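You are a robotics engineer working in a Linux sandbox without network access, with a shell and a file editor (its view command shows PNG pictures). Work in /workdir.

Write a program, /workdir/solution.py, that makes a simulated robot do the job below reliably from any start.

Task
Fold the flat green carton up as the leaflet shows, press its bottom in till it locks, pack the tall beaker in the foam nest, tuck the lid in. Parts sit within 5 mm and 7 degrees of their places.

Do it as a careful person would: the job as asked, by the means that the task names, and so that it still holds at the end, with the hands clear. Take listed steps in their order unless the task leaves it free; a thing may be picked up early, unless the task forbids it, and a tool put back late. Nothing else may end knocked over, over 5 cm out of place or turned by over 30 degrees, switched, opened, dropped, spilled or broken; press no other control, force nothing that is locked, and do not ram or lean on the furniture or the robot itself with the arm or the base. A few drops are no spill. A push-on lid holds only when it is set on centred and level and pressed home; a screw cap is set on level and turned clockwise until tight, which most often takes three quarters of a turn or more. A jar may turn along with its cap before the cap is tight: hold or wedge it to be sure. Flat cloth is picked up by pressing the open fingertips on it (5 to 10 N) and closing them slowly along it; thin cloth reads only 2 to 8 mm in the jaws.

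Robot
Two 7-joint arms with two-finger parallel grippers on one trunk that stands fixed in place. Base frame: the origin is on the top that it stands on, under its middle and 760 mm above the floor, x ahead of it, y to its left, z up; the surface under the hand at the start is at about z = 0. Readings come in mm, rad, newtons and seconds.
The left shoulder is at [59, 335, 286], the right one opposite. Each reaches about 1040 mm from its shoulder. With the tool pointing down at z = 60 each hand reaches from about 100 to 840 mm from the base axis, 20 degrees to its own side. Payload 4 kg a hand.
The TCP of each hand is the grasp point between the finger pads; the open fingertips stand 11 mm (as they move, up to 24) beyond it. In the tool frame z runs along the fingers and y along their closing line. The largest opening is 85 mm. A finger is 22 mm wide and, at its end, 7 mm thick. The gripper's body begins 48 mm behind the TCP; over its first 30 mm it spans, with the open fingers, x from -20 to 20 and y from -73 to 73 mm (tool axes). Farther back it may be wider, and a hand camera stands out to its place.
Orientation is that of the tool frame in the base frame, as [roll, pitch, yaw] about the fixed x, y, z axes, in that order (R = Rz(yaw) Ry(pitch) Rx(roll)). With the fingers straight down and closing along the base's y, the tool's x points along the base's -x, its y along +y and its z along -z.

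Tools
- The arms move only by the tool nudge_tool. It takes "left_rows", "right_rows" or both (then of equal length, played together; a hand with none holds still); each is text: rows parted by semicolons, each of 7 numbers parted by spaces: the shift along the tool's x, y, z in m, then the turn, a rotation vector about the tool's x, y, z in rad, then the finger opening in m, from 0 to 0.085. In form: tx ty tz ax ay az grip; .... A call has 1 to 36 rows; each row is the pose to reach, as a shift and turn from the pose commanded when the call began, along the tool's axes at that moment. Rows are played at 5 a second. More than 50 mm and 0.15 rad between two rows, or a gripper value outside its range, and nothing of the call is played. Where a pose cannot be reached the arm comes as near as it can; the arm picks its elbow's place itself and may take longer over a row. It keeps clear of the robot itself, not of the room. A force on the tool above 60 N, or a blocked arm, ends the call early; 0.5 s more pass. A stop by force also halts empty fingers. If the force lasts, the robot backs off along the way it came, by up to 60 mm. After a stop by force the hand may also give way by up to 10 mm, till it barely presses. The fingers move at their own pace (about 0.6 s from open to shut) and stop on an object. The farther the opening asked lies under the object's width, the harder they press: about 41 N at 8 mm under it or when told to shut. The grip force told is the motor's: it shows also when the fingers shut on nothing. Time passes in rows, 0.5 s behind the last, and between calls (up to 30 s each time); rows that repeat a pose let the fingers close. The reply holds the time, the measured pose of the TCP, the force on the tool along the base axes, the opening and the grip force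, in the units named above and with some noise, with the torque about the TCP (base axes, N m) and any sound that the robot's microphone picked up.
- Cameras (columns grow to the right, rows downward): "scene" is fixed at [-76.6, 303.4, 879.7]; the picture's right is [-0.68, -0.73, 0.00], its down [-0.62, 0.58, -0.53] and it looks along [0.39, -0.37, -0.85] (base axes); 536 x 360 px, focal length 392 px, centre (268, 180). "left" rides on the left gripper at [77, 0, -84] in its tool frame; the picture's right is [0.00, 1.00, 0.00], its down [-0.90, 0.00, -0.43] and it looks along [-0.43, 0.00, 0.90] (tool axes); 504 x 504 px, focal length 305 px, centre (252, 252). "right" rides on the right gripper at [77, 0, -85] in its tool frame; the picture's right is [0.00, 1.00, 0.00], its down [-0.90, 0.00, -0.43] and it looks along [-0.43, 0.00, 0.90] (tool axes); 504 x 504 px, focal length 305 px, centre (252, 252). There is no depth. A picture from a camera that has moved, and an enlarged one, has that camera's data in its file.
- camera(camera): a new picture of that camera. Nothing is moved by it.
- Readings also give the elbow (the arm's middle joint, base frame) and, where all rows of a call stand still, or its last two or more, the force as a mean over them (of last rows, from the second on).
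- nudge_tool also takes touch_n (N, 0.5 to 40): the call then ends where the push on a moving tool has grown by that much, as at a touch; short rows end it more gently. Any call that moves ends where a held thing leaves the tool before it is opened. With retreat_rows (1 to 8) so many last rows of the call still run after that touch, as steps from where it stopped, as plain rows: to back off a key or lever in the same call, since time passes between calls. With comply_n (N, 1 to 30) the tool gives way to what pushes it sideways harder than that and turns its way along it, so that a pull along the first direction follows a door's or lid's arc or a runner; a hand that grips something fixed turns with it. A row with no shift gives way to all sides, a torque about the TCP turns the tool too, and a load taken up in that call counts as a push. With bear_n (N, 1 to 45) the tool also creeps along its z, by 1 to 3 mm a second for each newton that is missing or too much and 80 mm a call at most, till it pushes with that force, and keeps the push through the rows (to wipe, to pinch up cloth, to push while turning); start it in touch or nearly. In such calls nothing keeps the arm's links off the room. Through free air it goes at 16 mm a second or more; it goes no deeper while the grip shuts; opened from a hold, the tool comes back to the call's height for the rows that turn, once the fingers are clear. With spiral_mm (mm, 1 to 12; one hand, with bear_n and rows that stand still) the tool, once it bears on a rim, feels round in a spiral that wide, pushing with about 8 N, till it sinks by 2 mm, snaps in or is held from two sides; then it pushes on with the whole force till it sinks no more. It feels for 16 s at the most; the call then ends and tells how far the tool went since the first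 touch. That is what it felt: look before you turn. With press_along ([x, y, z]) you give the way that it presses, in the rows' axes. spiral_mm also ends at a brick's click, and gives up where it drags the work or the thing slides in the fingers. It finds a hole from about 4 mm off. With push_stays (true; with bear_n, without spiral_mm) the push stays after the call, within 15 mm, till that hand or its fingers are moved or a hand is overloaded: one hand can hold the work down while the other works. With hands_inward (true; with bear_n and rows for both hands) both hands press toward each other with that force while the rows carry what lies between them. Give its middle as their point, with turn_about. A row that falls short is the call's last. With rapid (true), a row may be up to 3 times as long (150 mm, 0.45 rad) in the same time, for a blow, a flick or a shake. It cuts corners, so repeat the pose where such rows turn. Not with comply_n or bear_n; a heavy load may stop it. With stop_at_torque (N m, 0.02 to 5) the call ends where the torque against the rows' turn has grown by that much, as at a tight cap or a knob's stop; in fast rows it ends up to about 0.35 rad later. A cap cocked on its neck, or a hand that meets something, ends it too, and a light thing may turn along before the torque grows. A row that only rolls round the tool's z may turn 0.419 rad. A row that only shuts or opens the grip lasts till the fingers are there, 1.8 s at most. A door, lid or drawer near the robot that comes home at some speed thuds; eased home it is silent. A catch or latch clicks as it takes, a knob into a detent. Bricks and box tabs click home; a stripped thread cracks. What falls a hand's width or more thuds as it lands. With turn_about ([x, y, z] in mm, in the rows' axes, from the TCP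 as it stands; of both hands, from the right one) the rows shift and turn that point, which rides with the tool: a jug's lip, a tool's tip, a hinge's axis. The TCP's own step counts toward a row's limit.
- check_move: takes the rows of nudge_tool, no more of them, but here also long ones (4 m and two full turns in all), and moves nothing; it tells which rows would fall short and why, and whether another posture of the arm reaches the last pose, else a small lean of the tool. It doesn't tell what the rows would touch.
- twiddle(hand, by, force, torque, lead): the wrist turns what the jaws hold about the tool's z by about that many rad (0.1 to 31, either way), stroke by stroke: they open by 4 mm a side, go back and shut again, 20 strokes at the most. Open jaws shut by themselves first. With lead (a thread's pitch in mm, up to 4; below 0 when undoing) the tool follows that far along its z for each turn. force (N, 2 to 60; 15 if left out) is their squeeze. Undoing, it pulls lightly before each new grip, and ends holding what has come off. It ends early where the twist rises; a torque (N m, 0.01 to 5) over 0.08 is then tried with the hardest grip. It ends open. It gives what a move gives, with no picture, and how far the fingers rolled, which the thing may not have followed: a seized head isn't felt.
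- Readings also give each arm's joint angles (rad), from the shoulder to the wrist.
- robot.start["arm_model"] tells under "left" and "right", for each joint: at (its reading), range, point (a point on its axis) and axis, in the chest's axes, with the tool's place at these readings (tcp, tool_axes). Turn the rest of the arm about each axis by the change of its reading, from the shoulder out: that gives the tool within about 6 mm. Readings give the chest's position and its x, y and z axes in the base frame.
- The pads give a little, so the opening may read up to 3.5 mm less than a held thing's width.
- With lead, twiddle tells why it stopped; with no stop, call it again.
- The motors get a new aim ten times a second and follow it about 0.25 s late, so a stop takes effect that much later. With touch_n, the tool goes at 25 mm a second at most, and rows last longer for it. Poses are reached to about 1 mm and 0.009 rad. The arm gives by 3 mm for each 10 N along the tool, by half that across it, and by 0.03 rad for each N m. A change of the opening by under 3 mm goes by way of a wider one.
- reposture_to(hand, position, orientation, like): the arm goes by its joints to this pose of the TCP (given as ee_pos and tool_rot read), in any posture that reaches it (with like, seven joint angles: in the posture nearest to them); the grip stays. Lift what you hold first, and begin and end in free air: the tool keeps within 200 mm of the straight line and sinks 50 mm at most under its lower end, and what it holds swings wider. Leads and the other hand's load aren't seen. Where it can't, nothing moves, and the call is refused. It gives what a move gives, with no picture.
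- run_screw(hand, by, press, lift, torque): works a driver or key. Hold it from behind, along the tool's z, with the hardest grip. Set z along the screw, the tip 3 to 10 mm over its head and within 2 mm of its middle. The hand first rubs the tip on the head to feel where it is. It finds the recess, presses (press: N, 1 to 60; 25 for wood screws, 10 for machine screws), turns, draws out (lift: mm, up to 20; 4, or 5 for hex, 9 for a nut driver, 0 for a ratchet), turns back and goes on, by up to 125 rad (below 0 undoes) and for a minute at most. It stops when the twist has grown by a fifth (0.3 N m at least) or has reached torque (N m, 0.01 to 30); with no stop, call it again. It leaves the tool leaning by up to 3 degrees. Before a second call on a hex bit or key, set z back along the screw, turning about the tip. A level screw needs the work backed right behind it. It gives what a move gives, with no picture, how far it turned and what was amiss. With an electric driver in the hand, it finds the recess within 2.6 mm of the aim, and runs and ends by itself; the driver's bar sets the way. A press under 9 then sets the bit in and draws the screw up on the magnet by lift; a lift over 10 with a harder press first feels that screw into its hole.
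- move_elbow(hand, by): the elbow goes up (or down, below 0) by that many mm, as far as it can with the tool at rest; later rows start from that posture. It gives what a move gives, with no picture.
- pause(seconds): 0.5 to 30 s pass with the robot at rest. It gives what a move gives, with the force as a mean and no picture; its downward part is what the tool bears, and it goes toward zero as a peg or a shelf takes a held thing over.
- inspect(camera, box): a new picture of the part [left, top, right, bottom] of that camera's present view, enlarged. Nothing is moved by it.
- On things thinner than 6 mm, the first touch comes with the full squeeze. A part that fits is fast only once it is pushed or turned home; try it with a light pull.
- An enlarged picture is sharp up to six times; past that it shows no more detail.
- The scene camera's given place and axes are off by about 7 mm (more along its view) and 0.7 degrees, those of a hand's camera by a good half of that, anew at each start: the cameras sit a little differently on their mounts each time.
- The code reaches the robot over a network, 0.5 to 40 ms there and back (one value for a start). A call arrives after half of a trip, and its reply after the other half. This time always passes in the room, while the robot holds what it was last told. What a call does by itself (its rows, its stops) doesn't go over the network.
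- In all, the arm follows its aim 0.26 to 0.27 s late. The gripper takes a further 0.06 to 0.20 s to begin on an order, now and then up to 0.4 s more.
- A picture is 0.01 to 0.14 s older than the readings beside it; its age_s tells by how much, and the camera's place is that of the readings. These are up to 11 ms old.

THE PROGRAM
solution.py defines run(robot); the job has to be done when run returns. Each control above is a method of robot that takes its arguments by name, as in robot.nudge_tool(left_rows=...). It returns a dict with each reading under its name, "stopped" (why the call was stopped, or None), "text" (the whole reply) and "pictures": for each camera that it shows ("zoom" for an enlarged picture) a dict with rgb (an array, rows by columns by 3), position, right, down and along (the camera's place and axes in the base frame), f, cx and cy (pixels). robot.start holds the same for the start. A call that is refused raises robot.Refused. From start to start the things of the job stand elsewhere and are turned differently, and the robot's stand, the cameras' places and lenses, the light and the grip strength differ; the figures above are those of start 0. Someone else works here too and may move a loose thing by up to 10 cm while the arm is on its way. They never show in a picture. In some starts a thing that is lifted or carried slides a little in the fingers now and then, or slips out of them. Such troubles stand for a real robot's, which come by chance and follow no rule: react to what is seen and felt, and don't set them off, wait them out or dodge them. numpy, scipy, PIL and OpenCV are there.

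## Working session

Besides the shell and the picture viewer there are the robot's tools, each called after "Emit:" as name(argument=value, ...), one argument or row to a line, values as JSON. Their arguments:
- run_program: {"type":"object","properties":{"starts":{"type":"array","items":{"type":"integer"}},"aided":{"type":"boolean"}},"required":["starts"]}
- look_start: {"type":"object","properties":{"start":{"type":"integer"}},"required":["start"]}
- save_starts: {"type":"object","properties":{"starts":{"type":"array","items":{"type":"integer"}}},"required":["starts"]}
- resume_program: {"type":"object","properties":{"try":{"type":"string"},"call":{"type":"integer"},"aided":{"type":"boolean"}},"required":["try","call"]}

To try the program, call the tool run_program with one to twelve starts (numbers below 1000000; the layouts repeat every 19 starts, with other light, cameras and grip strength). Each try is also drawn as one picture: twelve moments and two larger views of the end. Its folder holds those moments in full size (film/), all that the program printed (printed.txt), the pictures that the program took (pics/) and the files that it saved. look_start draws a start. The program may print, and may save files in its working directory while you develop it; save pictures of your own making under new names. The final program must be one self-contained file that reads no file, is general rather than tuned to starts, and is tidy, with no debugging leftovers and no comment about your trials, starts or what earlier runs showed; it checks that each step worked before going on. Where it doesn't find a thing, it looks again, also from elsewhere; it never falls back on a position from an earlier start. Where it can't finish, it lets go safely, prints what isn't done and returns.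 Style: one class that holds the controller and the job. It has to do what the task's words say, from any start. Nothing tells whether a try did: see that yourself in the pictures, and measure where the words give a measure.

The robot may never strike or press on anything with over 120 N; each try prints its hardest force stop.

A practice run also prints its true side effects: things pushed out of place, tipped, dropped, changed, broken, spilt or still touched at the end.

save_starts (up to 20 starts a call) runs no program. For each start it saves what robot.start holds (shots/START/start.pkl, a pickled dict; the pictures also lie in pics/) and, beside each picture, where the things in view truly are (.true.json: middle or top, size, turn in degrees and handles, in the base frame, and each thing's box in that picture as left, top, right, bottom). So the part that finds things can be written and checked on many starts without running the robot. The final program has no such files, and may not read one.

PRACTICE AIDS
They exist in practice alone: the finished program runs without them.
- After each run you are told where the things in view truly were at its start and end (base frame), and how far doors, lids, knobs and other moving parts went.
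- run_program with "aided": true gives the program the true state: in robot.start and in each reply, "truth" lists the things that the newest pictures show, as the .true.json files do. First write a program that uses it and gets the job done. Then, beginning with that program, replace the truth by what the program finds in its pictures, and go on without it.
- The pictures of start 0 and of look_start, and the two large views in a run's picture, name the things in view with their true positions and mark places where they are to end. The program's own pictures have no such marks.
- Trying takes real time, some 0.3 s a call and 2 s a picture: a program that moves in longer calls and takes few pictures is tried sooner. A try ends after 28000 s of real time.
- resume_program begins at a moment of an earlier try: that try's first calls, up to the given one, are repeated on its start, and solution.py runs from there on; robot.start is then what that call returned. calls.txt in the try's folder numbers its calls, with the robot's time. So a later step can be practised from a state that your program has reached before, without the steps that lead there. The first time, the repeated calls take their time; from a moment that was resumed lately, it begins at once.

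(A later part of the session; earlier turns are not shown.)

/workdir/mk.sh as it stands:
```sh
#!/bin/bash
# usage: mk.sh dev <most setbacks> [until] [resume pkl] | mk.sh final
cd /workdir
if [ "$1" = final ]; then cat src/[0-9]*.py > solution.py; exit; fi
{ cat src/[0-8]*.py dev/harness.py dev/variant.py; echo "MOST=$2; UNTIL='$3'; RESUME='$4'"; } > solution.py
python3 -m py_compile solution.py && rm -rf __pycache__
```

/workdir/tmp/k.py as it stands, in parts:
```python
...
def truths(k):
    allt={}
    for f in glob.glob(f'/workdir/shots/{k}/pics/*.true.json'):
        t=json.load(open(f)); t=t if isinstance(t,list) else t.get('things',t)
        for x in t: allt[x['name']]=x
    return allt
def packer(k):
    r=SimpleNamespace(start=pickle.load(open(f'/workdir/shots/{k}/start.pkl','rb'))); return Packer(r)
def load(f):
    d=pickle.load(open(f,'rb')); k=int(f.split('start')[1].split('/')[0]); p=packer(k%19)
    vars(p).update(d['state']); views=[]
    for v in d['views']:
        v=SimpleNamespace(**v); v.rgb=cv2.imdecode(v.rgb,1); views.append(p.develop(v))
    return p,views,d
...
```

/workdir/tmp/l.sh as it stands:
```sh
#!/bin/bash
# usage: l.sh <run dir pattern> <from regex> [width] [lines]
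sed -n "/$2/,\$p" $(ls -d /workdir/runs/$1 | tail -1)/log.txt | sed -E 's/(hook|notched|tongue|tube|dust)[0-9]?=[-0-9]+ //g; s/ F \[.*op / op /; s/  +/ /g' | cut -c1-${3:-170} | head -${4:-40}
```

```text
truly, parts that move: tuck flap turns from 90 (shut) to 0 (open) degrees: 63 at the start, 63 to 63 on the way, 63 at the end; front wall turns from 0 (shut) to 90 (open) degrees: 89.9 at the start, 89.9 to 89.9 on the way, 89.9 at the end; tuck flap turns from 90 (shut) to 0 (open) degrees: 87 at the start, 87 to 87 on the way, 87 at the end; lid turns from 90 (shut) to -15 (open) degrees: 87.2 at the start, 87.2 to 87.2 on the way, 87.2 at the end; tuck flap turns from 90 (shut) to 0 (open) degrees: 78 at the start, 78 to 78 on the way, 78 at the end; first dust flap turns from 90 (shut) to 0 (open) degrees: 80 at the start, 80 to 88.5 on the way, 80 at the end; side wall turns from 0 (shut) to 90 (open) degrees: 90 at the start, 90 to 90 on the way, 90 at the end; second dust flap turns from 90 (shut) to 0 (open) degrees: 80 at the start, 80 to 84.5 on the way, 80 at the end

start 4010: the program ran to its end; ended at 431 s after 236 calls; force stops 0; side effects: none; picture: runs/058_start4010/film.png
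truly, at the start (base frame, mm): green beaker carton middle [335.0, 315.0, 0.0], turned -149.0 degrees; foam nest middle [159.0, 25.0, 32.0], turned -32.0 degrees; tall beaker middle [333.0, -46.0, 54.0], turned 85.0 degrees; tuck flap middle [572.0, 29.0, 270.0], turned to 78.0 degrees (shut 90.0, open 0.0); front wall middle [568.0, 29.0, 178.0], turned to 90.0 degrees (shut 0.0, open 90.0); tuck flap middle [562.0, 35.0, 111.0], turned to 58.0 degrees (shut 90.0, open 0.0); front wall middle [566.0, 146.0, 178.0], turned to 89.9 degrees (shut 0.0, open 90.0); tuck flap middle [568.0, 501.0, 141.0], turned to 87.0 degrees (shut 90.0, open 0.0); first dust flap middle [615.0, -6.0, 242.0], turned to 80.0 degrees (shut 90.0, open 0.0); lid middle [622.0, 28.0, 259.0], turned to 67.0 degrees (shut 90.0, open -15.0); notched bottom flap middle [598.0, 29.0, 123.0], turned to 89.8 degrees (shut 90.0, open 0.0); tuck flap middle [562.0, 153.0, 111.0], turned to 58.0 degrees (shut 90.0, open 0.0); side wall middle [616.0, 92.0, 179.0], turned to 89.9 degrees (shut 0.0, open 90.0); other side wall middle [619.0, 83.0, 179.0], turned to 90.0 degrees (shut 0.0, open 90.0); side wall middle [617.0, -26.0, 179.0], turned to 90.0 degrees (shut 0.0, open 90.0); front wall middle [566.0, 35.0, 58.0], turned to 90.0 degrees (shut 0.0, open 90.0)
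truly, at the end (base frame, mm): green beaker carton middle [384.0, 157.0, 60.0], turned 177.0 degrees; tuck flap middle [557.0, 263.0, 235.0], turned to 63.0 degrees (shut 90.0, open 0.0); green beaker carton lid middle [387.0, 206.0, 120.0], turned to 90.0 degrees (shut 90.0, open 0.0); green beaker carton first dust flap middle [352.0, 212.0, 119.0], turned to 89.7 degrees (shut 90.0, open 0.0); tuck flap middle [570.0, 146.0, 267.0], turned to 87.0 degrees (shut 90.0, open 0.0); green beaker carton tuck flap middle [390.0, 254.0, 110.0], turned to 97.4 degrees (shut 90.0, open 0.0); front wall middle [561.0, 263.0, 178.0], turned to 89.9 degrees (shut 0.0, open 90.0); lid middle [610.0, 263.0, 242.0], turned to 87.2 degrees (shut 90.0, open -15.0); front wall middle [566.0, 146.0, 178.0], turned to 89.9 degrees (shut 0.0, open 90.0); green beaker carton front wall middle [389.0, 256.0, 58.0], turned to 89.3 degrees (shut 90.0, open 4.0); other side wall middle [616.0, 201.0, 179.0], turned to 89.9 degrees (shut 0.0, open 90.0); green beaker carton side wall middle [332.0, 210.0, 59.0], turned to 89.3 degrees (shut 90.0, open 4.0); first dust flap middle [612.0, 111.0, 242.0], turned to 80.0 degrees (shut 90.0, open 0.0); green beaker carton other side wall middle [441.0, 203.0, 59.0], turned to 89.3 degrees (shut 90.0, open 4.0); other side wall middle [611.0, 318.0, 180.0], turned to 89.9 degrees (shut 0.0, open 90.0); tuck flap middle [563.0, 268.0, 111.0], turned to 58.0 degrees (shut 90.0, open 0.0)
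truly, parts that move: tuck flap turns from 90 (shut) to 0 (open) degrees: 78 at the start, 78 to 78 on the way, 78 at the end; front wall turns from 0 (shut) to 90 (open) degrees: 90 at the start, 90 to 90 on the way, 90 at the end; tuck flap turns from 90 (shut) to 0 (open) degrees: 58 at the start, 58 to 58 on the way, 58 at the end; front wall turns from 0 (shut) to 90 (open) degrees: 89.9 at the start, 89.9 to 89.9 on the way, 89.9 at the end; tuck flap turns from 90 (shut) to 0 (open) degrees: 87 at the start, 87 to 87 on the way, 87 at the end; first dust flap turns from 90 (shut) to 0 (open) degrees: 80 at the start, 80 to 82 on the way, 80 at the end; lid turns from 90 (shut) to -15 (open) degrees: 67 at the start, 2.4 to 87.2 on the way, 87.2 at the end; notched bottom flap turns from 90 (shut) to 0 (open) degrees: 89.8 at the start, 89.8 to 89.9 on the way, 89.9 at the end

start 4011: the program ran to its end; ended at 141 s after 93 calls; force stops 0; side effects: none; picture: runs/058_start4011/film.png
truly, at the start (base frame, mm): green beaker carton middle [291.0, 129.0, 0.0], turned 38.0 degrees; foam nest middle [257.0, -135.0, 32.0], turned 76.0 degrees; tall beaker middle [418.0, -169.0, 54.0], turned -132.0 degrees; tuck flap middle [607.0, 113.0, 235.0], turned to 63.0 degrees (shut 90.0, open 0.0); boxed beaker leaflet middle [585.0, -353.0, 124.0], turned -90.0 degrees; front wall middle [611.0, 113.0, 178.0], turned to 89.9 degrees (shut 0.0, open 90.0); front wall middle [618.0, -121.0, 178.0], turned to 90.0 degrees (shut 0.0, open 90.0); first dust flap middle [665.0, -156.0, 242.0], turned to 80.0 degrees (shut 90.0, open 0.0); side wall middle [667.0, -176.0, 179.0], turned to 90.0 degrees (shut 0.0, open 90.0); lid middle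 [660.0, 113.0, 242.0], turned to 87.2 degrees (shut 90.0, open -15.0); tuck flap middle [620.0, -4.0, 267.0], turned to 87.0 degrees (shut 90.0, open 0.0); other side wall middle [661.0, 168.0, 180.0], turned to 89.9 degrees (shut 0.0, open 90.0); tuck flap middle [612.0, -115.0, 111.0], turned to 58.0 degrees (shut 90.0, open 0.0); tuck flap middle [613.0, 118.0, 111.0], turned to 58.0 degrees (shut 90.0, open 0.0); lid middle [672.0, -122.0, 259.0], turned to 67.0 degrees (shut 90.0, open -15.0); tuck flap middle [620.0, 235.0, 133.0], turned to 86.0 degrees (shut 90.0, open 0.0)
truly, at the end (base frame, mm): foam nest middle [257.0, -135.0, 32.0], turned 76.0 degrees; tall beaker middle [418.0, -169.0, 54.0], turned -133.0 degrees; green beaker carton notched bottom flap middle [372.0, 44.0, 17.0], turned to -3.8 degrees (shut 90.0, open 0.0); green beaker carton bottom tongue flap middle [469.0, 33.0, 13.0], turned to 5.2 degrees (shut 90.0, open 0.0); green beaker carton front wall middle [366.0, -33.0, 53.0], turned to 4.8 degrees (shut 90.0, open 4.0); green beaker carton second hooked bottom flap middle [489.0, 26.0, 19.0], turned to -1.8 degrees (shut 90.0, open 0.0); green beaker carton other side wall middle [468.0, -42.0, 54.0], turned to 4.8 degrees (shut 90.0, open 4.0); tuck flap middle [613.0, 118.0, 111.0], turned to 58.0 degrees (shut 90.0, open 0.0); tuck flap middle [612.0, 3.0, 111.0], turned to 58.0 degrees (shut 90.0, open 0.0); green beaker carton lid middle [455.0, -140.0, 100.0], turned to 4.6 degrees (shut 90.0, open 0.0); front wall middle [611.0, 113.0, 178.0], turned to 89.9 degrees (shut 0.0, open 90.0); front wall middle [617.0, 117.0, 58.0], turned to 90.0 degrees (shut 0.0, open 90.0); front wall middle [616.0, 2.0, 58.0], turned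 to 90.0 degrees (shut 0.0, open 90.0); front wall middle [616.0, -4.0, 178.0], turned to 89.9 degrees (shut 0.0, open 90.0); notched bottom flap middle [641.0, 114.0, 122.0], turned to 89.9 degrees (shut 90.0, open 0.0); tuck flap middle [607.0, 113.0, 235.0], turned to 63.0 degrees (shut 90.0, open 0.0)
truly, parts that move: tuck flap turns from 90 (shut) to 0 (open) degrees: 63 at the start, 63 to 63 on the way, 63 at the end; front wall turns from 0 (shut) to 90 (open) degrees: 89.9 at the start, 89.9 to 89.9 on the way, 89.9 at the end; front wall turns from 0 (shut) to 90 (open) degrees: 90 at the start, 90 to 90 on the way, 90 at the end; first dust flap turns from 90 (shut) to 0 (open) degrees: 80 at the start, 80 to 88.5 on the way, 88.5 at the end; side wall turns from 0 (shut) to 90 (open) degrees: 90 at the start, 90 to 90 on the way, 90 at the end; lid turns from 90 (shut) to -15 (open) degrees: 87.2 at the start, 87.2 to 87.2 on the way, 87.2 at the end; tuck flap turns from 90 (shut) to 0 (open) degrees: 87 at the start, 87 to 87 on the way, 87 at the end; other side wall turns from 0 (shut) to 90 (open) degrees: 89.9 at the start, 89.9 to 90 on the way, 90 at the end
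open tube: the carton is not seen where it was
open tube: the carton is not seen where it was
open tube: the carton is not seen where it was
open tube: the carton is not seen where it was
open tube: the carton is not seen where it was
Not done: fold the carton and lock its bottom; put the nest in; put the beaker in; tuck the lid in.

start 4012: the program ran to its end; ended at 532 s after 289 calls; force stops 0; side effects: none; picture: runs/058_start4012/film.png
truly, at the start (base frame, mm): green beaker carton middle [271.0, 124.0, 0.0], turned 34.0 degrees; foam nest middle [241.0, -90.0, 32.0], turned -18.0 degrees; tall beaker middle [478.0, -95.0, 50.0], turned 85.0 degrees; tuck flap middle [607.0, 213.0, 235.0], turned to 63.0 degrees (shut 90.0, open 0.0); front wall middle [611.0, 213.0, 178.0], turned to 89.9 degrees (shut 0.0, open 90.0); lid middle [660.0, 213.0, 242.0], turned to 87.2 degrees (shut 90.0, open -15.0); tuck flap middle [620.0, 335.0, 133.0], turned to 86.0 degrees (shut 90.0, open 0.0); tuck flap middle [622.0, -21.0, 270.0], turned to 78.0 degrees (shut 90.0, open 0.0); other side wall middle [662.0, 267.0, 180.0], turned to 89.9 degrees (shut 0.0, open 90.0); tuck flap middle [613.0, 217.0, 111.0], turned to 58.0 degrees (shut 90.0, open 0.0); notched bottom flap middle [641.0, 213.0, 122.0], turned to 89.9 degrees (shut 90.0, open 0.0); tuck flap middle [620.0, 96.0, 267.0], turned to 87.0 degrees (shut 90.0, open 0.0); side wall middle [660.0, 158.0, 179.0], turned to 89.9 degrees (shut 0.0, open 90.0); second dust flap middle [663.0, 131.0, 242.0], turned to 80.0 degrees (shut 90.0, open 0.0); first dust flap middle [664.0, -56.0, 242.0], turned to 80.0 degrees (shut 90.0, open 0.0); first dust flap middle [665.0, 299.0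, 121.0], turned to 84.5 degrees (shut 90.0, open 0.0)
truly, at the end (base frame, mm): green beaker carton middle [384.0, 156.0, 60.0], turned 177.0 degrees; green beaker carton lid middle [386.0, 205.0, 120.0], turned to 90.0 degrees (shut 90.0, open 0.0); green beaker carton first dust flap middle [351.0, 210.0, 119.0], turned to 89.7 degrees (shut 90.0, open 0.0); green beaker carton tuck flap middle [389.0, 253.0, 110.0], turned to 96.8 degrees (shut 90.0, open 0.0); tuck flap middle [607.0, 213.0, 235.0], turned to 63.0 degrees (shut 90.0, open 0.0); green beaker carton front wall middle [387.0, 255.0, 58.0], turned to 89.3 degrees (shut 90.0, open 4.0); front wall middle [611.0, 213.0, 178.0], turned to 89.9 degrees (shut 0.0, open 90.0); green beaker carton side wall middle [331.0, 208.0, 59.0], turned to 89.3 degrees (shut 90.0, open 4.0); green beaker carton other side wall middle [440.0, 203.0, 59.0], turned to 89.3 degrees (shut 90.0, open 4.0); tuck flap middle [620.0, 96.0, 267.0], turned to 87.0 degrees (shut 90.0, open 0.0); lid middle [660.0, 213.0, 242.0], turned to 87.2 degrees (shut 90.0, open -15.0); first dust flap middle [657.0, 178.0, 239.0], turned to 88.5 degrees (shut 90.0, open 0.0); second dust flap middle [663.0, 131.0, 242.0], turned to 80.0 degrees (shut 90.0, open 0.0); front wall middle [616.0, 96.0, 178.0], turned to 89.9 degrees (shut 0.0, open 90.0); tuck flap middle [613.0, 217.0, 111.0], turned to 58.0 degrees (shut 90.0, open 0.0); tuck flap middle [620.0, 335.0, 133.0], turned to 86.0 degrees (shut 90.0, open 0.0)
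truly, parts that move: tuck flap turns from 90 (shut) to 0 (open) degrees: 63 at the start, 63 to 63 on the way, 63 at the end; front wall turns from 0 (shut) to 90 (open) degrees: 89.9 at the start, 89.9 to 90 on the way, 89.9 at the end; lid turns from 90 (shut) to -15 (open) degrees: 87.2 at the start, 67 to 90.1 on the way, 87.2 at the end; tuck flap turns from 90 (shut) to 0 (open) degrees: 86 at the start, 86 to 86 on the way, 86 at the end; tuck flap turns from 90 (shut) to 0 (open) degrees: 78 at the start, 78 to 78 on the way, 78 at the end; other side wall turns from 0 (shut) to 90 (open) degrees: 89.9 at the start, 89.9 to 90 on the way, 90 at the end; tuck flap turns from 90 (shut) to 0 (open) degrees: 58 at the start, 58 to 58 on the way, 58 at the end; notched bottom flap turns from 90 (shut) to 0 (open) degrees: 89.9 at the start, 89.8 to 89.9 on the way, 89.9 at the end
pick beaker: the fingers did not get the beaker
```

```bash
cd /workdir; ls runs/058_start4011 runs/058_start4011/pics | head -60 | tr '\n' ' '; sed -n 20,60p runs/058_start4011/calls.txt | tr '\n' ';'; cat tmp/mp.py tmp/k.py
```

```text
runs/058_start4011: calls.txt film film.png pics printed.txt solution.py  runs/058_start4011/pics: 000_left.json 000_left.png 000_right.json 000_right.png 000_scene.json 000_scene.png 008_left.json 008_left.png 009_right.json 009_right.png 014_left.json 014_left.png 015_right.json 015_right.png 018_left.json 018_left.png 019_right.json 019_right.png 023_left.json 023_left.png 024_right.json 024_right.png 031_left.json 031_left.png 047_right.json 047_right.png 051_right.json 051_right.png 065_left.json 065_left.png 066_right.json 066_right.png 072_right.json 072_right.png 075_right.json 075_right.png 081_right.json 081_right.png 084_right.json 084_right.png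 090_right.json 090_right.png 094_right.json 094_right.png 100_right.json 100_right.png 103_right.json 103_right.png 20 18.6 s camera;21 18.6 s camera;22 34.1 s nudge_tool;23 36.6 s nudge_tool;24 41.8 s nudge_tool;25 42.8 s pause;26 42.9 s camera;27 44.4 s nudge_tool;28 45.4 s pause;29 46.1 s nudge_tool;30 47.2 s nudge_tool;31 48.8 s nudge_tool;32 50.1 s nudge_tool;33 52.8 s nudge_tool;34 57.8 s nudge_tool;35 60.1 s nudge_tool;36 61.0 s nudge_tool;37 62.5 s nudge_tool;38 63.5 s pause;39 63.5 s camera;40 64.7 s nudge_tool;41 65.7 s pause;42 65.7 s camera;43 67.3 s nudge_tool;44 68.8 s nudge_tool;45 69.8 s pause;46 70.5 s nudge_tool;47 73.1 s nudge_tool;48 75.6 s nudge_tool;49 79.0 s nudge_tool;50 80.1 s nudge_tool;51 81.6 s nudge_tool;52 87.5 s nudge_tool;53 87.5 s camera;54 87.6 s camera;55 89.5 s pause;56 91.8 s nudge_tool;57 93.9 s nudge_tool;58 94.9 s pause;59 94.9 s camera;60 96.0 s nudge_tool;import sys, glob, numpy as np
from PIL import Image, ImageDraw
# usage: mp.py out cols gain files...
out, cols, gain = sys.argv[1], int(sys.argv[2]), float(sys.argv[3])
fs = sys.argv[4:]
ims=[Image.open(f).convert('RGB') for f in fs]
W=max(i.width for i in ims); H=max(i.height for i in ims)
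M=Image.new('RGB',(W*cols,H*((len(ims)+cols-1)//cols)))
for j,(f,im) in enumerate(zip(fs,ims)):
    im=Image.fromarray((255*(np.asarray(im)/255.)**(1/gain)).astype('uint8'))
    ImageDraw.Draw(im).text((4,4),f.split('/')[-1][:-4],fill=(255,255,0))
    M.paste(im,((j%cols)*W,(j//cols)*H))
M.save(out)
import pickle, glob, json, sys, time
exec(''.join(open(f).read() for f in sorted(glob.glob('/workdir/src/[0-8]*.py'))))
from PIL import Image
np.set_printoptions(precision=1, suppress=True, linewidth=200)
def truths(k):
    allt={}
    for f in glob.glob(f'/workdir/shots/{k}/pics/*.true.json'):
        t=json.load(open(f)); t=t if isinstance(t,list) else t.get('things',t)
        for x in t: allt[x['name']]=x
    return allt
def packer(k):
    r=SimpleNamespace(start=pickle.load(open(f'/workdir/shots/{k}/start.pkl','rb'))); return Packer(r)
def load(f):
    d=pickle.load(open(f,'rb')); k=int(f.split('start')[1].split('/')[0]); p=packer(k%19)
    vars(p).update(d['state']); views=[]
    for v in d['views']:
        v=SimpleNamespace(**v); v.rgb=cv2.imdecode(v.rgb,1); views.append(p.develop(v))
    return p,views,d
def thing(d,name): return next((t for t in (d['truth'] or [])[::-1] if t['name']==name),None)
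def sheet(ims,cols,name='/workdir/tmp/a.png',size=None):
    ims=[cv2.resize(i,(size,size),interpolation=cv2.INTER_AREA) if size else i for i in ims]; ims+= [ims[0]*0]*(-len(ims)%cols)
    Image.fromarray(np.vstack([np.hstack(ims[i:i+cols]) for i in range(0,len(ims),cols)])).save(name)
def bright(v): return np.uint8(np.clip((v.rgb/255.)**.75*275,0,255))
def overlay(p,v,faces,zoom=1,col=(255,0,255)):
    im=cv2.resize(bright(v),None,fx=zoom,fy=zoom,interpolation=cv2.INTER_CUBIC); label,_=p.render(v,faces)
    for k,(pose,shape,_) in enumerate(faces):
        near=cv2.dilate(np.uint8(label==k),np.ones((3,3)))
        for q in project(v,carried(pose,shape)):
            if (q>0).all() and (q<503).all() and near[int(q[1]+.5),int(q[0]+.5)]: cv2.circle(im,tuple(np.int32((q+.5)*zoom-.5)),1,col,-1)
    return im
```

View /workdir/runs/058_start4011/film.png

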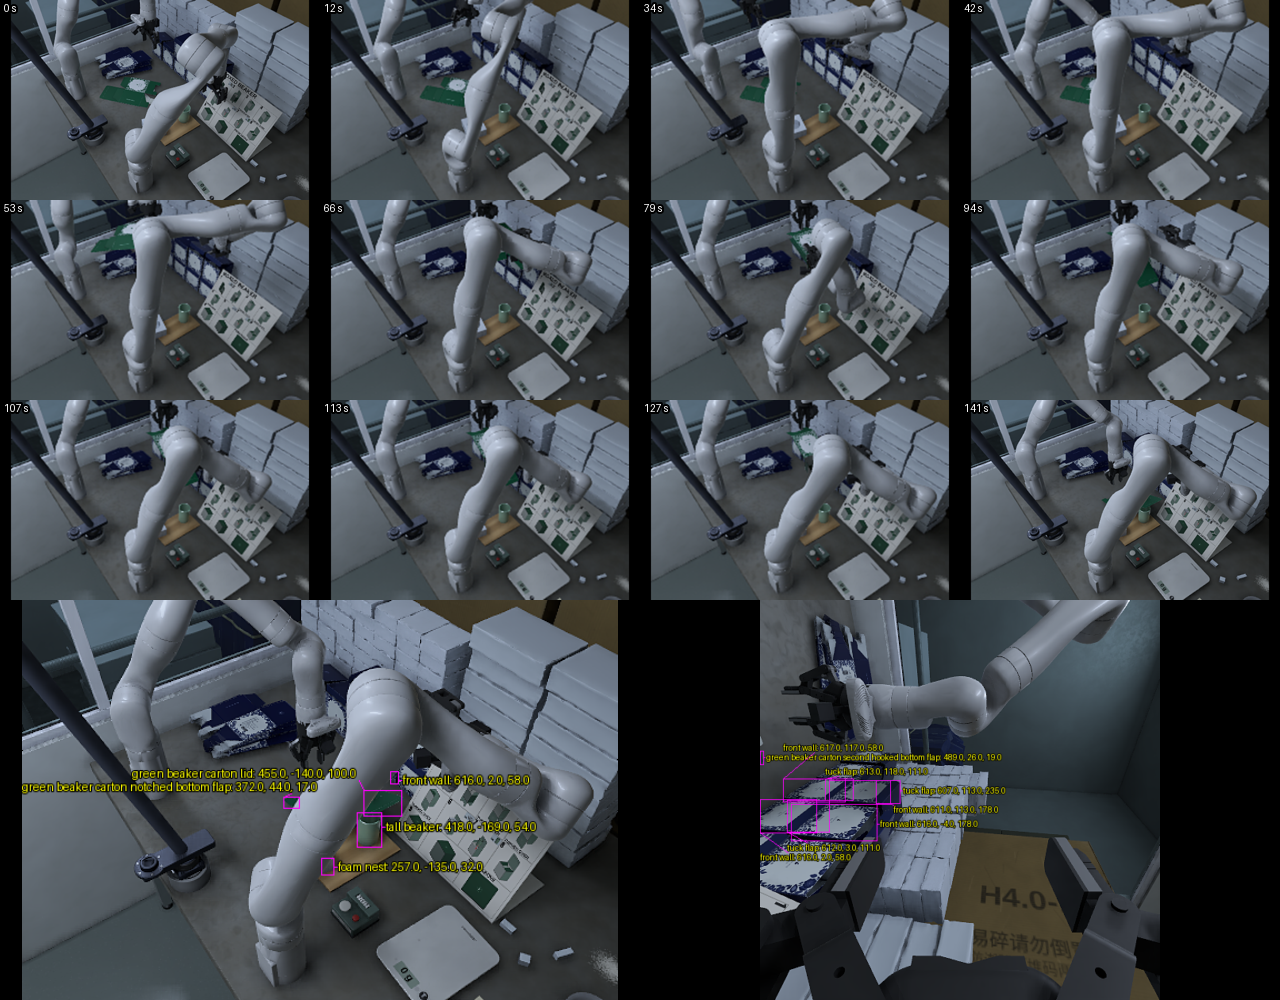

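```bash
cd /workdir; P=runs/058_start4011/pics; python3 tmp/mp.py tmp/a.png 3 1.4 $P/047_right.png $P/051_right.png $P/065_left.png $P/066_right.png $P/072_right.png $P/075_right.png
```

```text
(no output)
```

View /workdir/tmp/a.png

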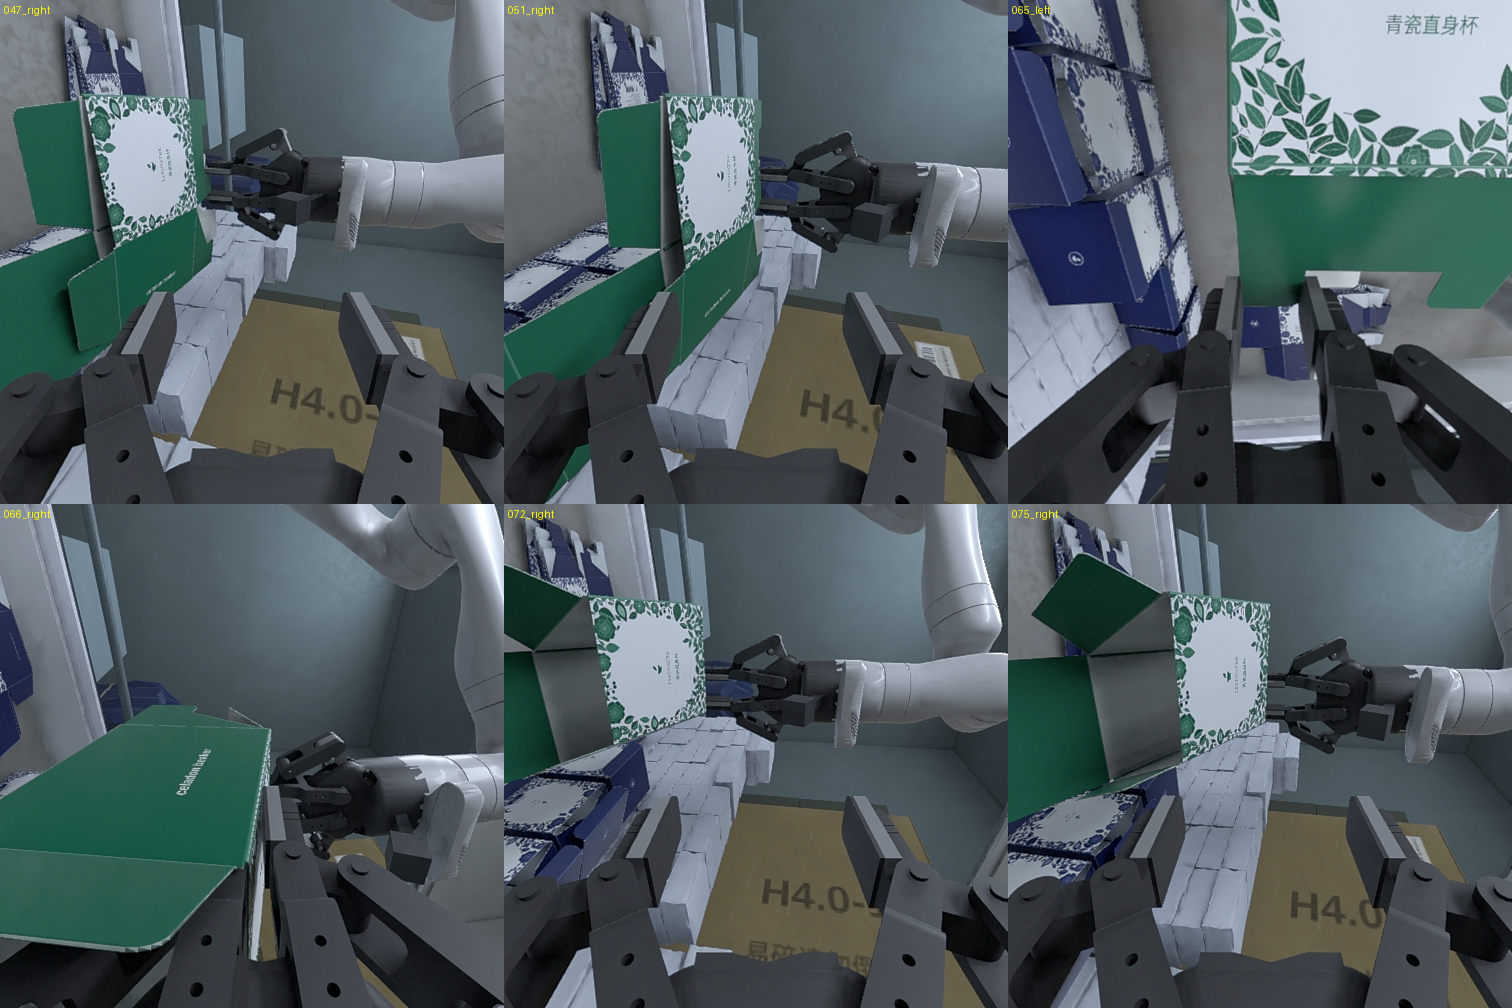

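```bash
cd /workdir; ./mk.sh dev 2
```

```text
(no output)
```

Emit:
run_program(
  starts=[4002,4011,4012],
  aided=true,
)

```text
start 4002: the program ran to its end; ended at 394 s after 231 calls; force stops 0; side effects: none; picture: runs/059_start4002/film.png
truly, at the start (base frame, mm): green beaker carton middle [367.0, 103.0, 0.0], turned 138.0 degrees; foam nest middle [214.0, -166.0, 32.0], turned 139.0 degrees; tall beaker middle [393.0, -141.0, 54.0], turned -90.0 degrees; tuck flap middle [607.0, 113.0, 235.0], turned to 63.0 degrees (shut 90.0, open 0.0); front wall middle [611.0, 113.0, 178.0], turned to 89.9 degrees (shut 0.0, open 90.0); tuck flap middle [622.0, -121.0, 270.0], turned to 78.0 degrees (shut 90.0, open 0.0); front wall middle [618.0, -121.0, 178.0], turned to 90.0 degrees (shut 0.0, open 90.0); lid middle [660.0, 113.0, 242.0], turned to 87.2 degrees (shut 90.0, open -15.0); tuck flap middle [620.0, 235.0, 133.0], turned to 86.0 degrees (shut 90.0, open 0.0); other side wall middle [661.0, 167.0, 180.0], turned to 89.9 degrees (shut 0.0, open 90.0); first dust flap middle [664.0, -156.0, 242.0], turned to 80.0 degrees (shut 90.0, open 0.0); tuck flap middle [613.0, 117.0, 111.0], turned to 58.0 degrees (shut 90.0, open 0.0); tuck flap middle [620.0, -4.0, 267.0], turned to 87.0 degrees (shut 90.0, open 0.0); side wall middle [667.0, -176.0, 179.0], turned to 90.0 degrees (shut 0.0, open 90.0); lid middle [672.0, -122.0, 259.0], turned to 67.0 degrees (shut 90.0, open -15.0); tuck flap middle [612.0, -115.0, 111.0], turned to 58.0 degrees (shut 90.0, open 0.0)
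truly, at the end (base frame, mm): green beaker carton middle [384.0, 120.0, 60.0], turned 177.0 degrees; foam nest middle [385.0, 170.0, 27.0], turned -3.0 degrees; tall beaker middle [384.0, 168.0, 61.0], turned -139.0 degrees; green beaker carton tuck flap middle [382.0, 74.0, 212.0], turned to 59.7 degrees (shut 90.0, open 0.0); green beaker carton lid middle [383.0, 95.0, 162.0], turned to -31.0 degrees (shut 90.0, open 0.0); green beaker carton second dust flap middle [446.0, 170.0, 138.0], turned to -16.9 degrees (shut 90.0, open 0.0); green beaker carton first dust flap middle [326.0, 176.0, 138.0], turned to -17.4 degrees (shut 90.0, open 0.0); green beaker carton other side wall middle [440.0, 167.0, 59.0], turned to 89.0 degrees (shut 90.0, open 4.0); green beaker carton front wall middle [388.0, 219.0, 58.0], turned to 89.0 degrees (shut 90.0, open 4.0); green beaker carton side wall middle [331.0, 173.0, 59.0], turned to 89.0 degrees (shut 90.0, open 4.0); tuck flap middle [607.0, 113.0, 235.0], turned to 63.0 degrees (shut 90.0, open 0.0); front wall middle [611.0, 113.0, 178.0], turned to 89.9 degrees (shut 0.0, open 90.0); green beaker carton notched bottom flap middle [386.0, 190.0, 3.0], turned to 89.8 degrees (shut 90.0, open 0.0); tuck flap middle [620.0, 235.0, 133.0], turned to 86.0 degrees (shut 90.0, open 0.0); tuck flap middle [613.0, 117.0, 111.0], turned to 58.0 degrees (shut 90.0, open 0.0); lid middle [660.0, 113.0, 242.0], turned to 87.2 degrees (shut 90.0, open -15.0)
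truly, parts that move: tuck flap turns from 90 (shut) to 0 (open) degrees: 63 at the start, 63 to 63 on the way, 63 at the end; front wall turns from 0 (shut) to 90 (open) degrees: 89.9 at the start, 89.9 to 89.9 on the way, 89.9 at the end; tuck flap turns from 90 (shut) to 0 (open) degrees: 78 at the start, 78 to 78 on the way, 78 at the end; front wall turns from 0 (shut) to 90 (open) degrees: 90 at the start, 90 to 90 on the way, 90 at the end; lid turns from 90 (shut) to -15 (open) degrees: 87.2 at the start, 87.2 to 87.2 on the way, 87.2 at the end; tuck flap turns from 90 (shut) to 0 (open) degrees: 86 at the start, 86 to 86 on the way, 86 at the end; other side wall turns from 0 (shut) to 90 (open) degrees: 89.9 at the start, 89.9 to 89.9 on the way, 89.9 at the end; first dust flap turns from 90 (shut) to 0 (open) degrees: 80 at the start, 80 to 88.5 on the way, 80 at the end
bend tuck: the left hand was stopped: stopped in row 12 (left hand): the arm was blocked (upper arm on something outside); the commanded pose is now the measured one
bend tuck: the left hand was stopped: stopped in row 19 (left hand): the arm was blocked (upper arm on something outside); the commanded pose is now the measured one

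start 4011: the program ran to its end; ended at 457 s after 248 calls; force stops 0; side effects: none; picture: runs/059_start4011/film.png
truly, at the start (base frame, mm): green beaker carton middle [291.0, 129.0, 0.0], turned 38.0 degrees; foam nest middle [257.0, -135.0, 32.0], turned 76.0 degrees; tall beaker middle [418.0, -169.0, 54.0], turned -132.0 degrees; tuck flap middle [607.0, 113.0, 235.0], turned to 63.0 degrees (shut 90.0, open 0.0); boxed beaker leaflet middle [585.0, -353.0, 124.0], turned -90.0 degrees; front wall middle [611.0, 113.0, 178.0], turned to 89.9 degrees (shut 0.0, open 90.0); front wall middle [618.0, -121.0, 178.0], turned to 90.0 degrees (shut 0.0, open 90.0); first dust flap middle [665.0, -156.0, 242.0], turned to 80.0 degrees (shut 90.0, open 0.0); side wall middle [667.0, -176.0, 179.0], turned to 90.0 degrees (shut 0.0, open 90.0); lid middle [660.0, 113.0, 242.0], turned to 87.2 degrees (shut 90.0, open -15.0); tuck flap middle [620.0, -4.0, 267.0], turned to 87.0 degrees (shut 90.0, open 0.0); other side wall middle [661.0, 168.0, 180.0], turned to 89.9 degrees (shut 0.0, open 90.0); tuck flap middle [612.0, -115.0, 111.0], turned to 58.0 degrees (shut 90.0, open 0.0); tuck flap middle [613.0, 118.0, 111.0], turned to 58.0 degrees (shut 90.0, open 0.0); lid middle [672.0, -122.0, 259.0], turned to 67.0 degrees (shut 90.0, open -15.0); tuck flap middle [620.0, 235.0, 133.0], turned to 86.0 degrees (shut 90.0, open 0.0)
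truly, at the end (base frame, mm): green beaker carton middle [383.0, 133.0, 60.0], turned 176.0 degrees; green beaker carton lid middle [386.0, 182.0, 120.0], turned to 90.0 degrees (shut 90.0, open 0.0); green beaker carton first dust flap middle [352.0, 188.0, 119.0], turned to 89.7 degrees (shut 90.0, open 0.0); green beaker carton tuck flap middle [389.0, 230.0, 110.0], turned to 98.7 degrees (shut 90.0, open 0.0); tuck flap middle [607.0, 113.0, 235.0], turned to 63.0 degrees (shut 90.0, open 0.0); green beaker carton front wall middle [388.0, 232.0, 58.0], turned to 89.3 degrees (shut 90.0, open 4.0); front wall middle [611.0, 113.0, 178.0], turned to 89.9 degrees (shut 0.0, open 90.0); tuck flap middle [620.0, 235.0, 133.0], turned to 86.0 degrees (shut 90.0, open 0.0); lid middle [660.0, 113.0, 242.0], turned to 87.2 degrees (shut 90.0, open -15.0); other side wall middle [661.0, 168.0, 180.0], turned to 89.9 degrees (shut 0.0, open 90.0); second hooked bottom flap middle [323.0, 353.0, 38.0], turned to 3.6 degrees (shut 90.0, open 0.0); green beaker carton notched bottom flap middle [386.0, 203.0, 3.0], turned to 89.8 degrees (shut 90.0, open 0.0); gift carton blank middle [400.0, 375.0, 38.0], turned -90.0 degrees; tuck flap middle [613.0, 118.0, 111.0], turned to 58.0 degrees (shut 90.0, open 0.0); tuck flap middle [620.0, -4.0, 267.0], turned to 87.0 degrees (shut 90.0, open 0.0); bottom tongue flap middle [315.0, 374.0, 40.0], turned to -3.5 degrees (shut 90.0, open 0.0)
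truly, parts that move: tuck flap turns from 90 (shut) to 0 (open) degrees: 63 at the start, 63 to 63 on the way, 63 at the end; front wall turns from 0 (shut) to 90 (open) degrees: 89.9 at the start, 89.9 to 89.9 on the way, 89.9 at the end; front wall turns from 0 (shut) to 90 (open) degrees: 90 at the start, 90 to 90 on the way, 90 at the end; first dust flap turns from 90 (shut) to 0 (open) degrees: 80 at the start, 80 to 88.5 on the way, 80 at the end; side wall turns from 0 (shut) to 90 (open) degrees: 90 at the start, 90 to 90 on the way, 90 at the end; lid turns from 90 (shut) to -15 (open) degrees: 87.2 at the start, 87.2 to 87.2 on the way, 87.2 at the end; tuck flap turns from 90 (shut) to 0 (open) degrees: 87 at the start, 87 to 87 on the way, 87 at the end; other side wall turns from 0 (shut) to 90 (open) degrees: 89.9 at the start, 89.9 to 90 on the way, 89.9 at the end

start 4012: the program ran to its end; ended at 492 s after 255 calls; force stops 0; side effects: none; picture: runs/059_start4012/film.png
truly, at the start (base frame, mm): green beaker carton middle [271.0, 124.0, 0.0], turned 34.0 degrees; foam nest middle [241.0, -90.0, 32.0], turned -18.0 degrees; tall beaker middle [478.0, -95.0, 50.0], turned 85.0 degrees; tuck flap middle [607.0, 213.0, 235.0], turned to 63.0 degrees (shut 90.0, open 0.0); front wall middle [611.0, 213.0, 178.0], turned to 89.9 degrees (shut 0.0, open 90.0); lid middle [660.0, 213.0, 242.0], turned to 87.2 degrees (shut 90.0, open -15.0); tuck flap middle [620.0, 335.0, 133.0], turned to 86.0 degrees (shut 90.0, open 0.0); tuck flap middle [622.0, -21.0, 270.0], turned to 78.0 degrees (shut 90.0, open 0.0); other side wall middle [662.0, 267.0, 180.0], turned to 89.9 degrees (shut 0.0, open 90.0); tuck flap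 middle [613.0, 217.0, 111.0], turned to 58.0 degrees (shut 90.0, open 0.0); notched bottom flap middle [641.0, 213.0, 122.0], turned to 89.9 degrees (shut 90.0, open 0.0); tuck flap middle [620.0, 96.0, 267.0], turned to 87.0 degrees (shut 90.0, open 0.0); side wall middle [660.0, 158.0, 179.0], turned to 89.9 degrees (shut 0.0, open 90.0); second dust flap middle [663.0, 131.0, 242.0], turned to 80.0 degrees (shut 90.0, open 0.0); first dust flap middle [664.0, -56.0, 242.0], turned to 80.0 degrees (shut 90.0, open 0.0); first dust flap middle [665.0, 299.0, 121.0], turned to 84.5 degrees (shut 90.0, open 0.0)
truly, at the end (base frame, mm): green beaker carton middle [387.0, 159.0, 60.0], turned 177.0 degrees; green beaker carton lid middle [389.0, 208.0, 120.0], turned to 90.0 degrees (shut 90.0, open 0.0); green beaker carton first dust flap middle [354.0, 213.0, 119.0], turned to 89.7 degrees (shut 90.0, open 0.0); green beaker carton tuck flap middle [391.0, 256.0, 110.0], turned to 97.6 degrees (shut 90.0, open 0.0); tuck flap middle [607.0, 213.0, 235.0], turned to 63.0 degrees (shut 90.0, open 0.0); green beaker carton front wall middle [390.0, 258.0, 58.0], turned to 89.3 degrees (shut 90.0, open 4.0); front wall middle [611.0, 213.0, 178.0], turned to 89.9 degrees (shut 0.0, open 90.0); green beaker carton side wall middle [334.0, 211.0, 59.0], turned to 89.3 degrees (shut 90.0, open 4.0); green beaker carton other side wall middle [443.0, 206.0, 59.0], turned to 89.3 degrees (shut 90.0, open 4.0); tuck flap middle [620.0, 96.0, 267.0], turned to 87.0 degrees (shut 90.0, open 0.0); lid middle [660.0, 213.0, 242.0], turned to 87.2 degrees (shut 90.0, open -15.0); first dust flap middle [657.0, 178.0, 239.0], turned to 88.5 degrees (shut 90.0, open 0.0); second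 dust flap middle [663.0, 131.0, 242.0], turned to 80.0 degrees (shut 90.0, open 0.0); front wall middle [616.0, 96.0, 178.0], turned to 89.9 degrees (shut 0.0, open 90.0); tuck flap middle [613.0, 217.0, 111.0], turned to 58.0 degrees (shut 90.0, open 0.0); tuck flap middle [620.0, 335.0, 133.0], turned to 86.0 degrees (shut 90.0, open 0.0)
truly, parts that move: tuck flap turns from 90 (shut) to 0 (open) degrees: 63 at the start, 63 to 63 on the way, 63 at the end; front wall turns from 0 (shut) to 90 (open) degrees: 89.9 at the start, 89.9 to 90 on the way, 89.9 at the end; lid turns from 90 (shut) to -15 (open) degrees: 87.2 at the start, 2.4 to 90.1 on the way, 87.2 at the end; tuck flap turns from 90 (shut) to 0 (open) degrees: 86 at the start, 86 to 86 on the way, 86 at the end; tuck flap turns from 90 (shut) to 0 (open) degrees: 78 at the start, 78 to 78 on the way, 78 at the end; other side wall turns from 0 (shut) to 90 (open) degrees: 89.9 at the start, 89.9 to 90 on the way, 90 at the end; tuck flap turns from 90 (shut) to 0 (open) degrees: 58 at the start, 58 to 58 on the way, 58 at the end; notched bottom flap turns from 90 (shut) to 0 (open) degrees: 89.9 at the start, 89.8 to 89.9 on the way, 89.9 at the end
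```

```bash
cd /workdir; tmp/l.sh '*_start4011' survey 200 14; echo; tmp/l.sh '*_start4002' '^bend_tuck' 200 20; echo; tmp/l.sh '*_start4012' '^pick_tipped' 200 24
```

```text
survey call 0 t 0.0
 see c20 thin 0.98 0.99 0.86 0.86/141 0.86/141 0.61 0.73/102 0.86/141 err [-0.3 0.7 0. ] [-0. -0. -0.] nest [0.8 1.1 0.2] 0 2 0 beaker [ 0.1 0.8 -0.9] 0 0
 after c20 t18 ([291.0, 129.0, 0.0], 38.0, 0) op 85.5 85.1
pick_carton call 20 t 17.6
 plan (array([0., 0., 0.]), 1, -8)
 see c25 cart lying 0.95/90 moved [-0. -1. 0.] err [-0.6 -0.6 0.1] [-0. -0. 0.]
 JUMP carton (30, [292.0, 129.0, 0.0], 39.0, 0) (31, [295.0, 126.0, 41.0], 39.0, 13) nudge_tool
 after c35 t60 lid=-2 ([515.0, -51.0, 386.0], 176.0, 11) op 26.2 69.9
open_tube call 35 t 60.3
 see c41 cart lifted 0.96/341 moved [ -2. 0. -10.] err [-0.2 -1.9 -1.1] [-1. 1. -0.]
 see c53 cart held 0.93/82 0.48/22 moved [5. 1. 0.] err [-0.1 -1.2 -0.1] [-0. 0. 0.] dust1=-15
 after c55 t86 lid=-2 ([414.0, -28.0, 308.0], 174.0, 11) op 43.5 0.7
fold_bottom call 55 t 86.3
 see c64 cart held 0.82/214 moved [1. 0. 0.] err [ 0.4 -0.7 0.1] [ 0. -0. 0.]

bend_tuck call 189 t 326.8
 call 193 nudge_tool ['the left upper arm leant on something, up to 34 N', 'hardest press of base, trunk or arm so far: 32 N', 'stopped in row 12 (left hand): the arm was blocked (upper arm on somethi
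 call 194 pause ['hardest press of base, trunk or arm so far: 32 N']
SETBACK c194 the left hand was stopped: stopped in row 12 (left hand): the arm was blocked (upper arm on something outside); the commanded pose is now the measured one
 fail nest beaker c194 t338 lid=-53 tuck=134 ([385.0, 124.0, 60.0], 177.0, 90) op 0.8 84.7 ('nest', [386.0, 173.0, 28.0], 2) ('beaker', [384.0, 172.0, 62.0], 2)
 after c194 t338 lid=-53 tuck=134 ([385.0, 124.0, 60.0], 177.0, 90) op 0.8 84.7
recover call 194 t 338.5
 call 195 pause ['hardest press of base, trunk or arm so far: 32 N']
 call 196 nudge_tool ['the left upper arm leant on something, up to 63 N', 'hardest press of base, trunk or arm so far: 52 N', 'stopped in row 7 (left hand): the arm was blocked (upper arm on somethin
 call 197 pause ['the left upper arm leant on something, up to 12 N', 'hardest press of base, trunk or arm so far: 52 N']
 after c197 t342 lid=-31 tuck=76 ([385.0, 124.0, 60.0], 177.0, 90) op 14.6 84.7
survey call 197 t 342.5
 call 198 nudge_tool ['the left upper arm leant on something, up to 15 N', 'hardest press of base, trunk or arm so far: 52 N']
 call 200 nudge_tool ['hardest press of base, trunk or arm so far: 52 N']
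 call 201 nudge_tool ['hardest press of base, trunk or arm so far: 52 N']
 call 203 pause ['hardest press of base, trunk or arm so far: 52 N']
 call 206 nudge_tool ['hardest press of base, trunk or arm so far: 52 N']
 call 209 pause ['hardest press of base, trunk or arm so far: 52 N']
 call 212 nudge_tool ['hardest press of base, trunk or arm so far: 52 N']
 call 214 pause ['hardest press of base, trunk or arm so far: 52 N']

pick_tipped_beaker call 164 t 298.7
 see c170 beak aslant 0.76/25 moved [1. 0. 1.] beaker [ 0.4 -0.5 0.8] 41 41
 after c176 t321 ([388.0, 162.0, 60.0], -180.0, 90) op 85.2 55.3
stand_beaker call 176 t 321.0
 see c185 beak aslant 0.60/16 moved [ 2. 0. -0.] beaker [-1.5 1.2 1.2] 0 0
 after c186 t344 ([388.0, 162.0, 60.0], -180.0, 90) op 85.2 84.9
pick_beaker call 186 t 344.5
 see c189 beak upright 0.90/40 moved [ 1. -2. -2.] beaker [-0.3 -0.8 -0.7] 0 0
 after c195 t357 ([388.0, 162.0, 60.0], -180.0, 90) op 56.8 84.9
insert_beaker call 195 t 357.4
 see c198 beak held 0.85/24 moved [-0. 1. 1.] beaker [-0.1 -0.6 0.4] 0 0
 see c198 cart standing 0.93/190 moved [0. 0. 0.]
 see c209 cart standing 0.89/194 moved [-5. 0. -4.] err [ 1.1 0.6 -1.1] [ 0. 1. -0.]
 after c209 t380 ([388.0, 158.0, 60.0], 177.0, 90) op 85.1 84.9
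bend_tuck call 209 t 379.6
 see c219 cart standing 0.93/205 0.82/163 0.75/139 moved [ 1. 0. -1.] err [-0.3 0.7 -0.4] [ 0. 0. -0.] lid=-39 tuck=84
 after c219 t406 lid=-36 tuck=86 ([386.0, 156.0, 60.0], 177.0, 90) op 85.3 84.9
fold_dust_flaps call 219 t 406.5
 see c228 cart standing 0.95/174 0.73/107 0.69/100 moved [0. 0. 1.] err [-0. 0.7 0.1] [ 0. 0. -0.] dust2=51
 after c228 t422 lid=-36 tuck=86 ([386.0, 156.0, 60.0], 177.0, 90) op 85.5 84.9
squeeze_tuck call 228 t 422.0
 call 236 nudge_tool ['stopped in row 4 (left hand): the held thing left the tool; the commanded pose is now the measured one']
 see c244 cart standing 0.94/162 0.93/162 0.94/162 moved [ 1. -0. -2.] err [ 1.4 0.7 -1. ] [ 0. 0. -0.] lid=-10 tuck=98
 after c244 t451 lid=-11 tuck=100 ([387.0, 159.0, 60.0], 177.0, 90) op 85.1 84.9
```

```bash
cd /workdir; export OMP_NUM_THREADS=1; grep -l "leant" runs/0[4-5]*/log.txt | tr '\n' ' '; python3 - <<'EOF'
import sys; sys.path.insert(0,'tmp')
from k import *
for f in sorted(glob.glob('runs/059_start4002/ckpt_*.pkl'))[7:]:
    d=pickle.load(open(f,'rb')); r=d['reading']
    print(f.split('/')[-1], r['left_elbow'], r['left_joint angles'], r['left_ee_pos'])
p=packer(12)
for k in ('point','axis','range'): print(k, np.array(p.arms['left'][k]).round(2).tolist())
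# window offsets per layout
out=[]
for k in range(19):
    t=truths(k); b=t.get('boxed beaker leaflet'); out.append((k,b and b['centre'][:2]))
print(out)
EOF
ls runs/059_start4002/film runs/058_start4002/film | tr '\n' ' '
```

```text
runs/059_start4002/log.txt ckpt_150_insert_nest.pkl [165.6, 62.2, 592.6] [1.211, 0.759, -0.216, 1.436, 0.197, 0.972, 2.372] [189.9, -193.7, 103.9]
ckpt_165_pick_beaker.pkl [83.2, 319.1, 706.2] [0.822, 0.044, 0.778, 1.798, -0.309, 1.316, -1.534] [383.2, 218.7, 327.3]
ckpt_175_insert_beaker.pkl [216.4, 72.9, 581.3] [1.04, 0.784, 0.168, 1.269, -0.131, 1.098, -2.426] [392.9, -140.9, 130.4]
ckpt_189_bend_tuck.pkl [79.2, 328.2, 706.1] [0.422, 0.03, 0.356, 1.808, -0.297, 1.292, -1.571] [380.2, 218.9, 326.3]
ckpt_194_recover.pkl [358.1, 529.7, 507.4] [-0.574, 1.023, -0.553, 2.194, -1.204, 0.983, 1.417] [381.3, 81.9, 184.4]
ckpt_197_survey.pkl [335.5, 542.8, 519.9] [-0.641, 0.986, -0.501, 2.162, -1.065, 1.082, 1.332] [375.4, 120.2, 191.3]
ckpt_224_bend_tuck.pkl [92.4, 337.5, 705.3] [-0.094, 0.082, -0.232, 1.747, -0.246, 1.306, -1.592] [386.8, 210.4, 326.4]
ckpt_229_recover.pkl [279.9, 532.1, 580.1] [-0.724, 0.805, -0.909, 2.192, -0.925, 0.642, 0.859] [382.7, 86.6, 205.8]
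ckpt_231_survey.pkl [212.1, 539.9, 617.4] [-0.915, 0.672, -0.841, 2.098, -0.747, 0.967, 0.747] [387.3, 168.2, 245.4]
point [[60.0, 330.0, -128.3], [59.8, 335.4, 0.0], [107.2, 343.9, 204.9], [152.0, 340.4, 410.5], [329.0, 236.8, 373.1], [420.3, 186.8, 353.7], [420.3, 186.6, 186.2]]
axis [[0.0, 0.0, -1.0], [-0.05, 1.0, 0.0], [0.23, 0.01, 0.97], [0.46, 0.88, -0.12], [0.86, -0.47, -0.18], [0.48, 0.88, 0.0], [0.0, 0.0, -1.0]]
range [[-3.05, 3.05], [-2.2, 2.2], [-3.05, 3.05], [0.03, 2.53], [-3.05, 3.05], [-2.04, 2.04], [-3.05, 3.05]]
[(0, None), (1, None), (2, None), (3, None), (4, None), (5, None), (6, None), (7, None), (8, None), (9, None), (10, None), (11, None), (12, [585.0, -353.0]), (13, None), (14, None), (15, None), (16, None), (17, None), (18, None)]
runs/058_start4002/film: 00_0s.png 01_36s.png 02_61s.png 03_90s.png 04_114s.png 05_144s.png 06_180s.png 07_226s.png 08_283s.png 09_369s.png 10_458s.png 11_549s.png  runs/059_start4002/film: 00_0s.png 01_17s.png 02_56s.png 03_74s.png 04_101s.png 05_120s.png 06_151s.png 07_180s.png 08_227s.png 09_268s.png 10_332s.png 11_394s.png 
```

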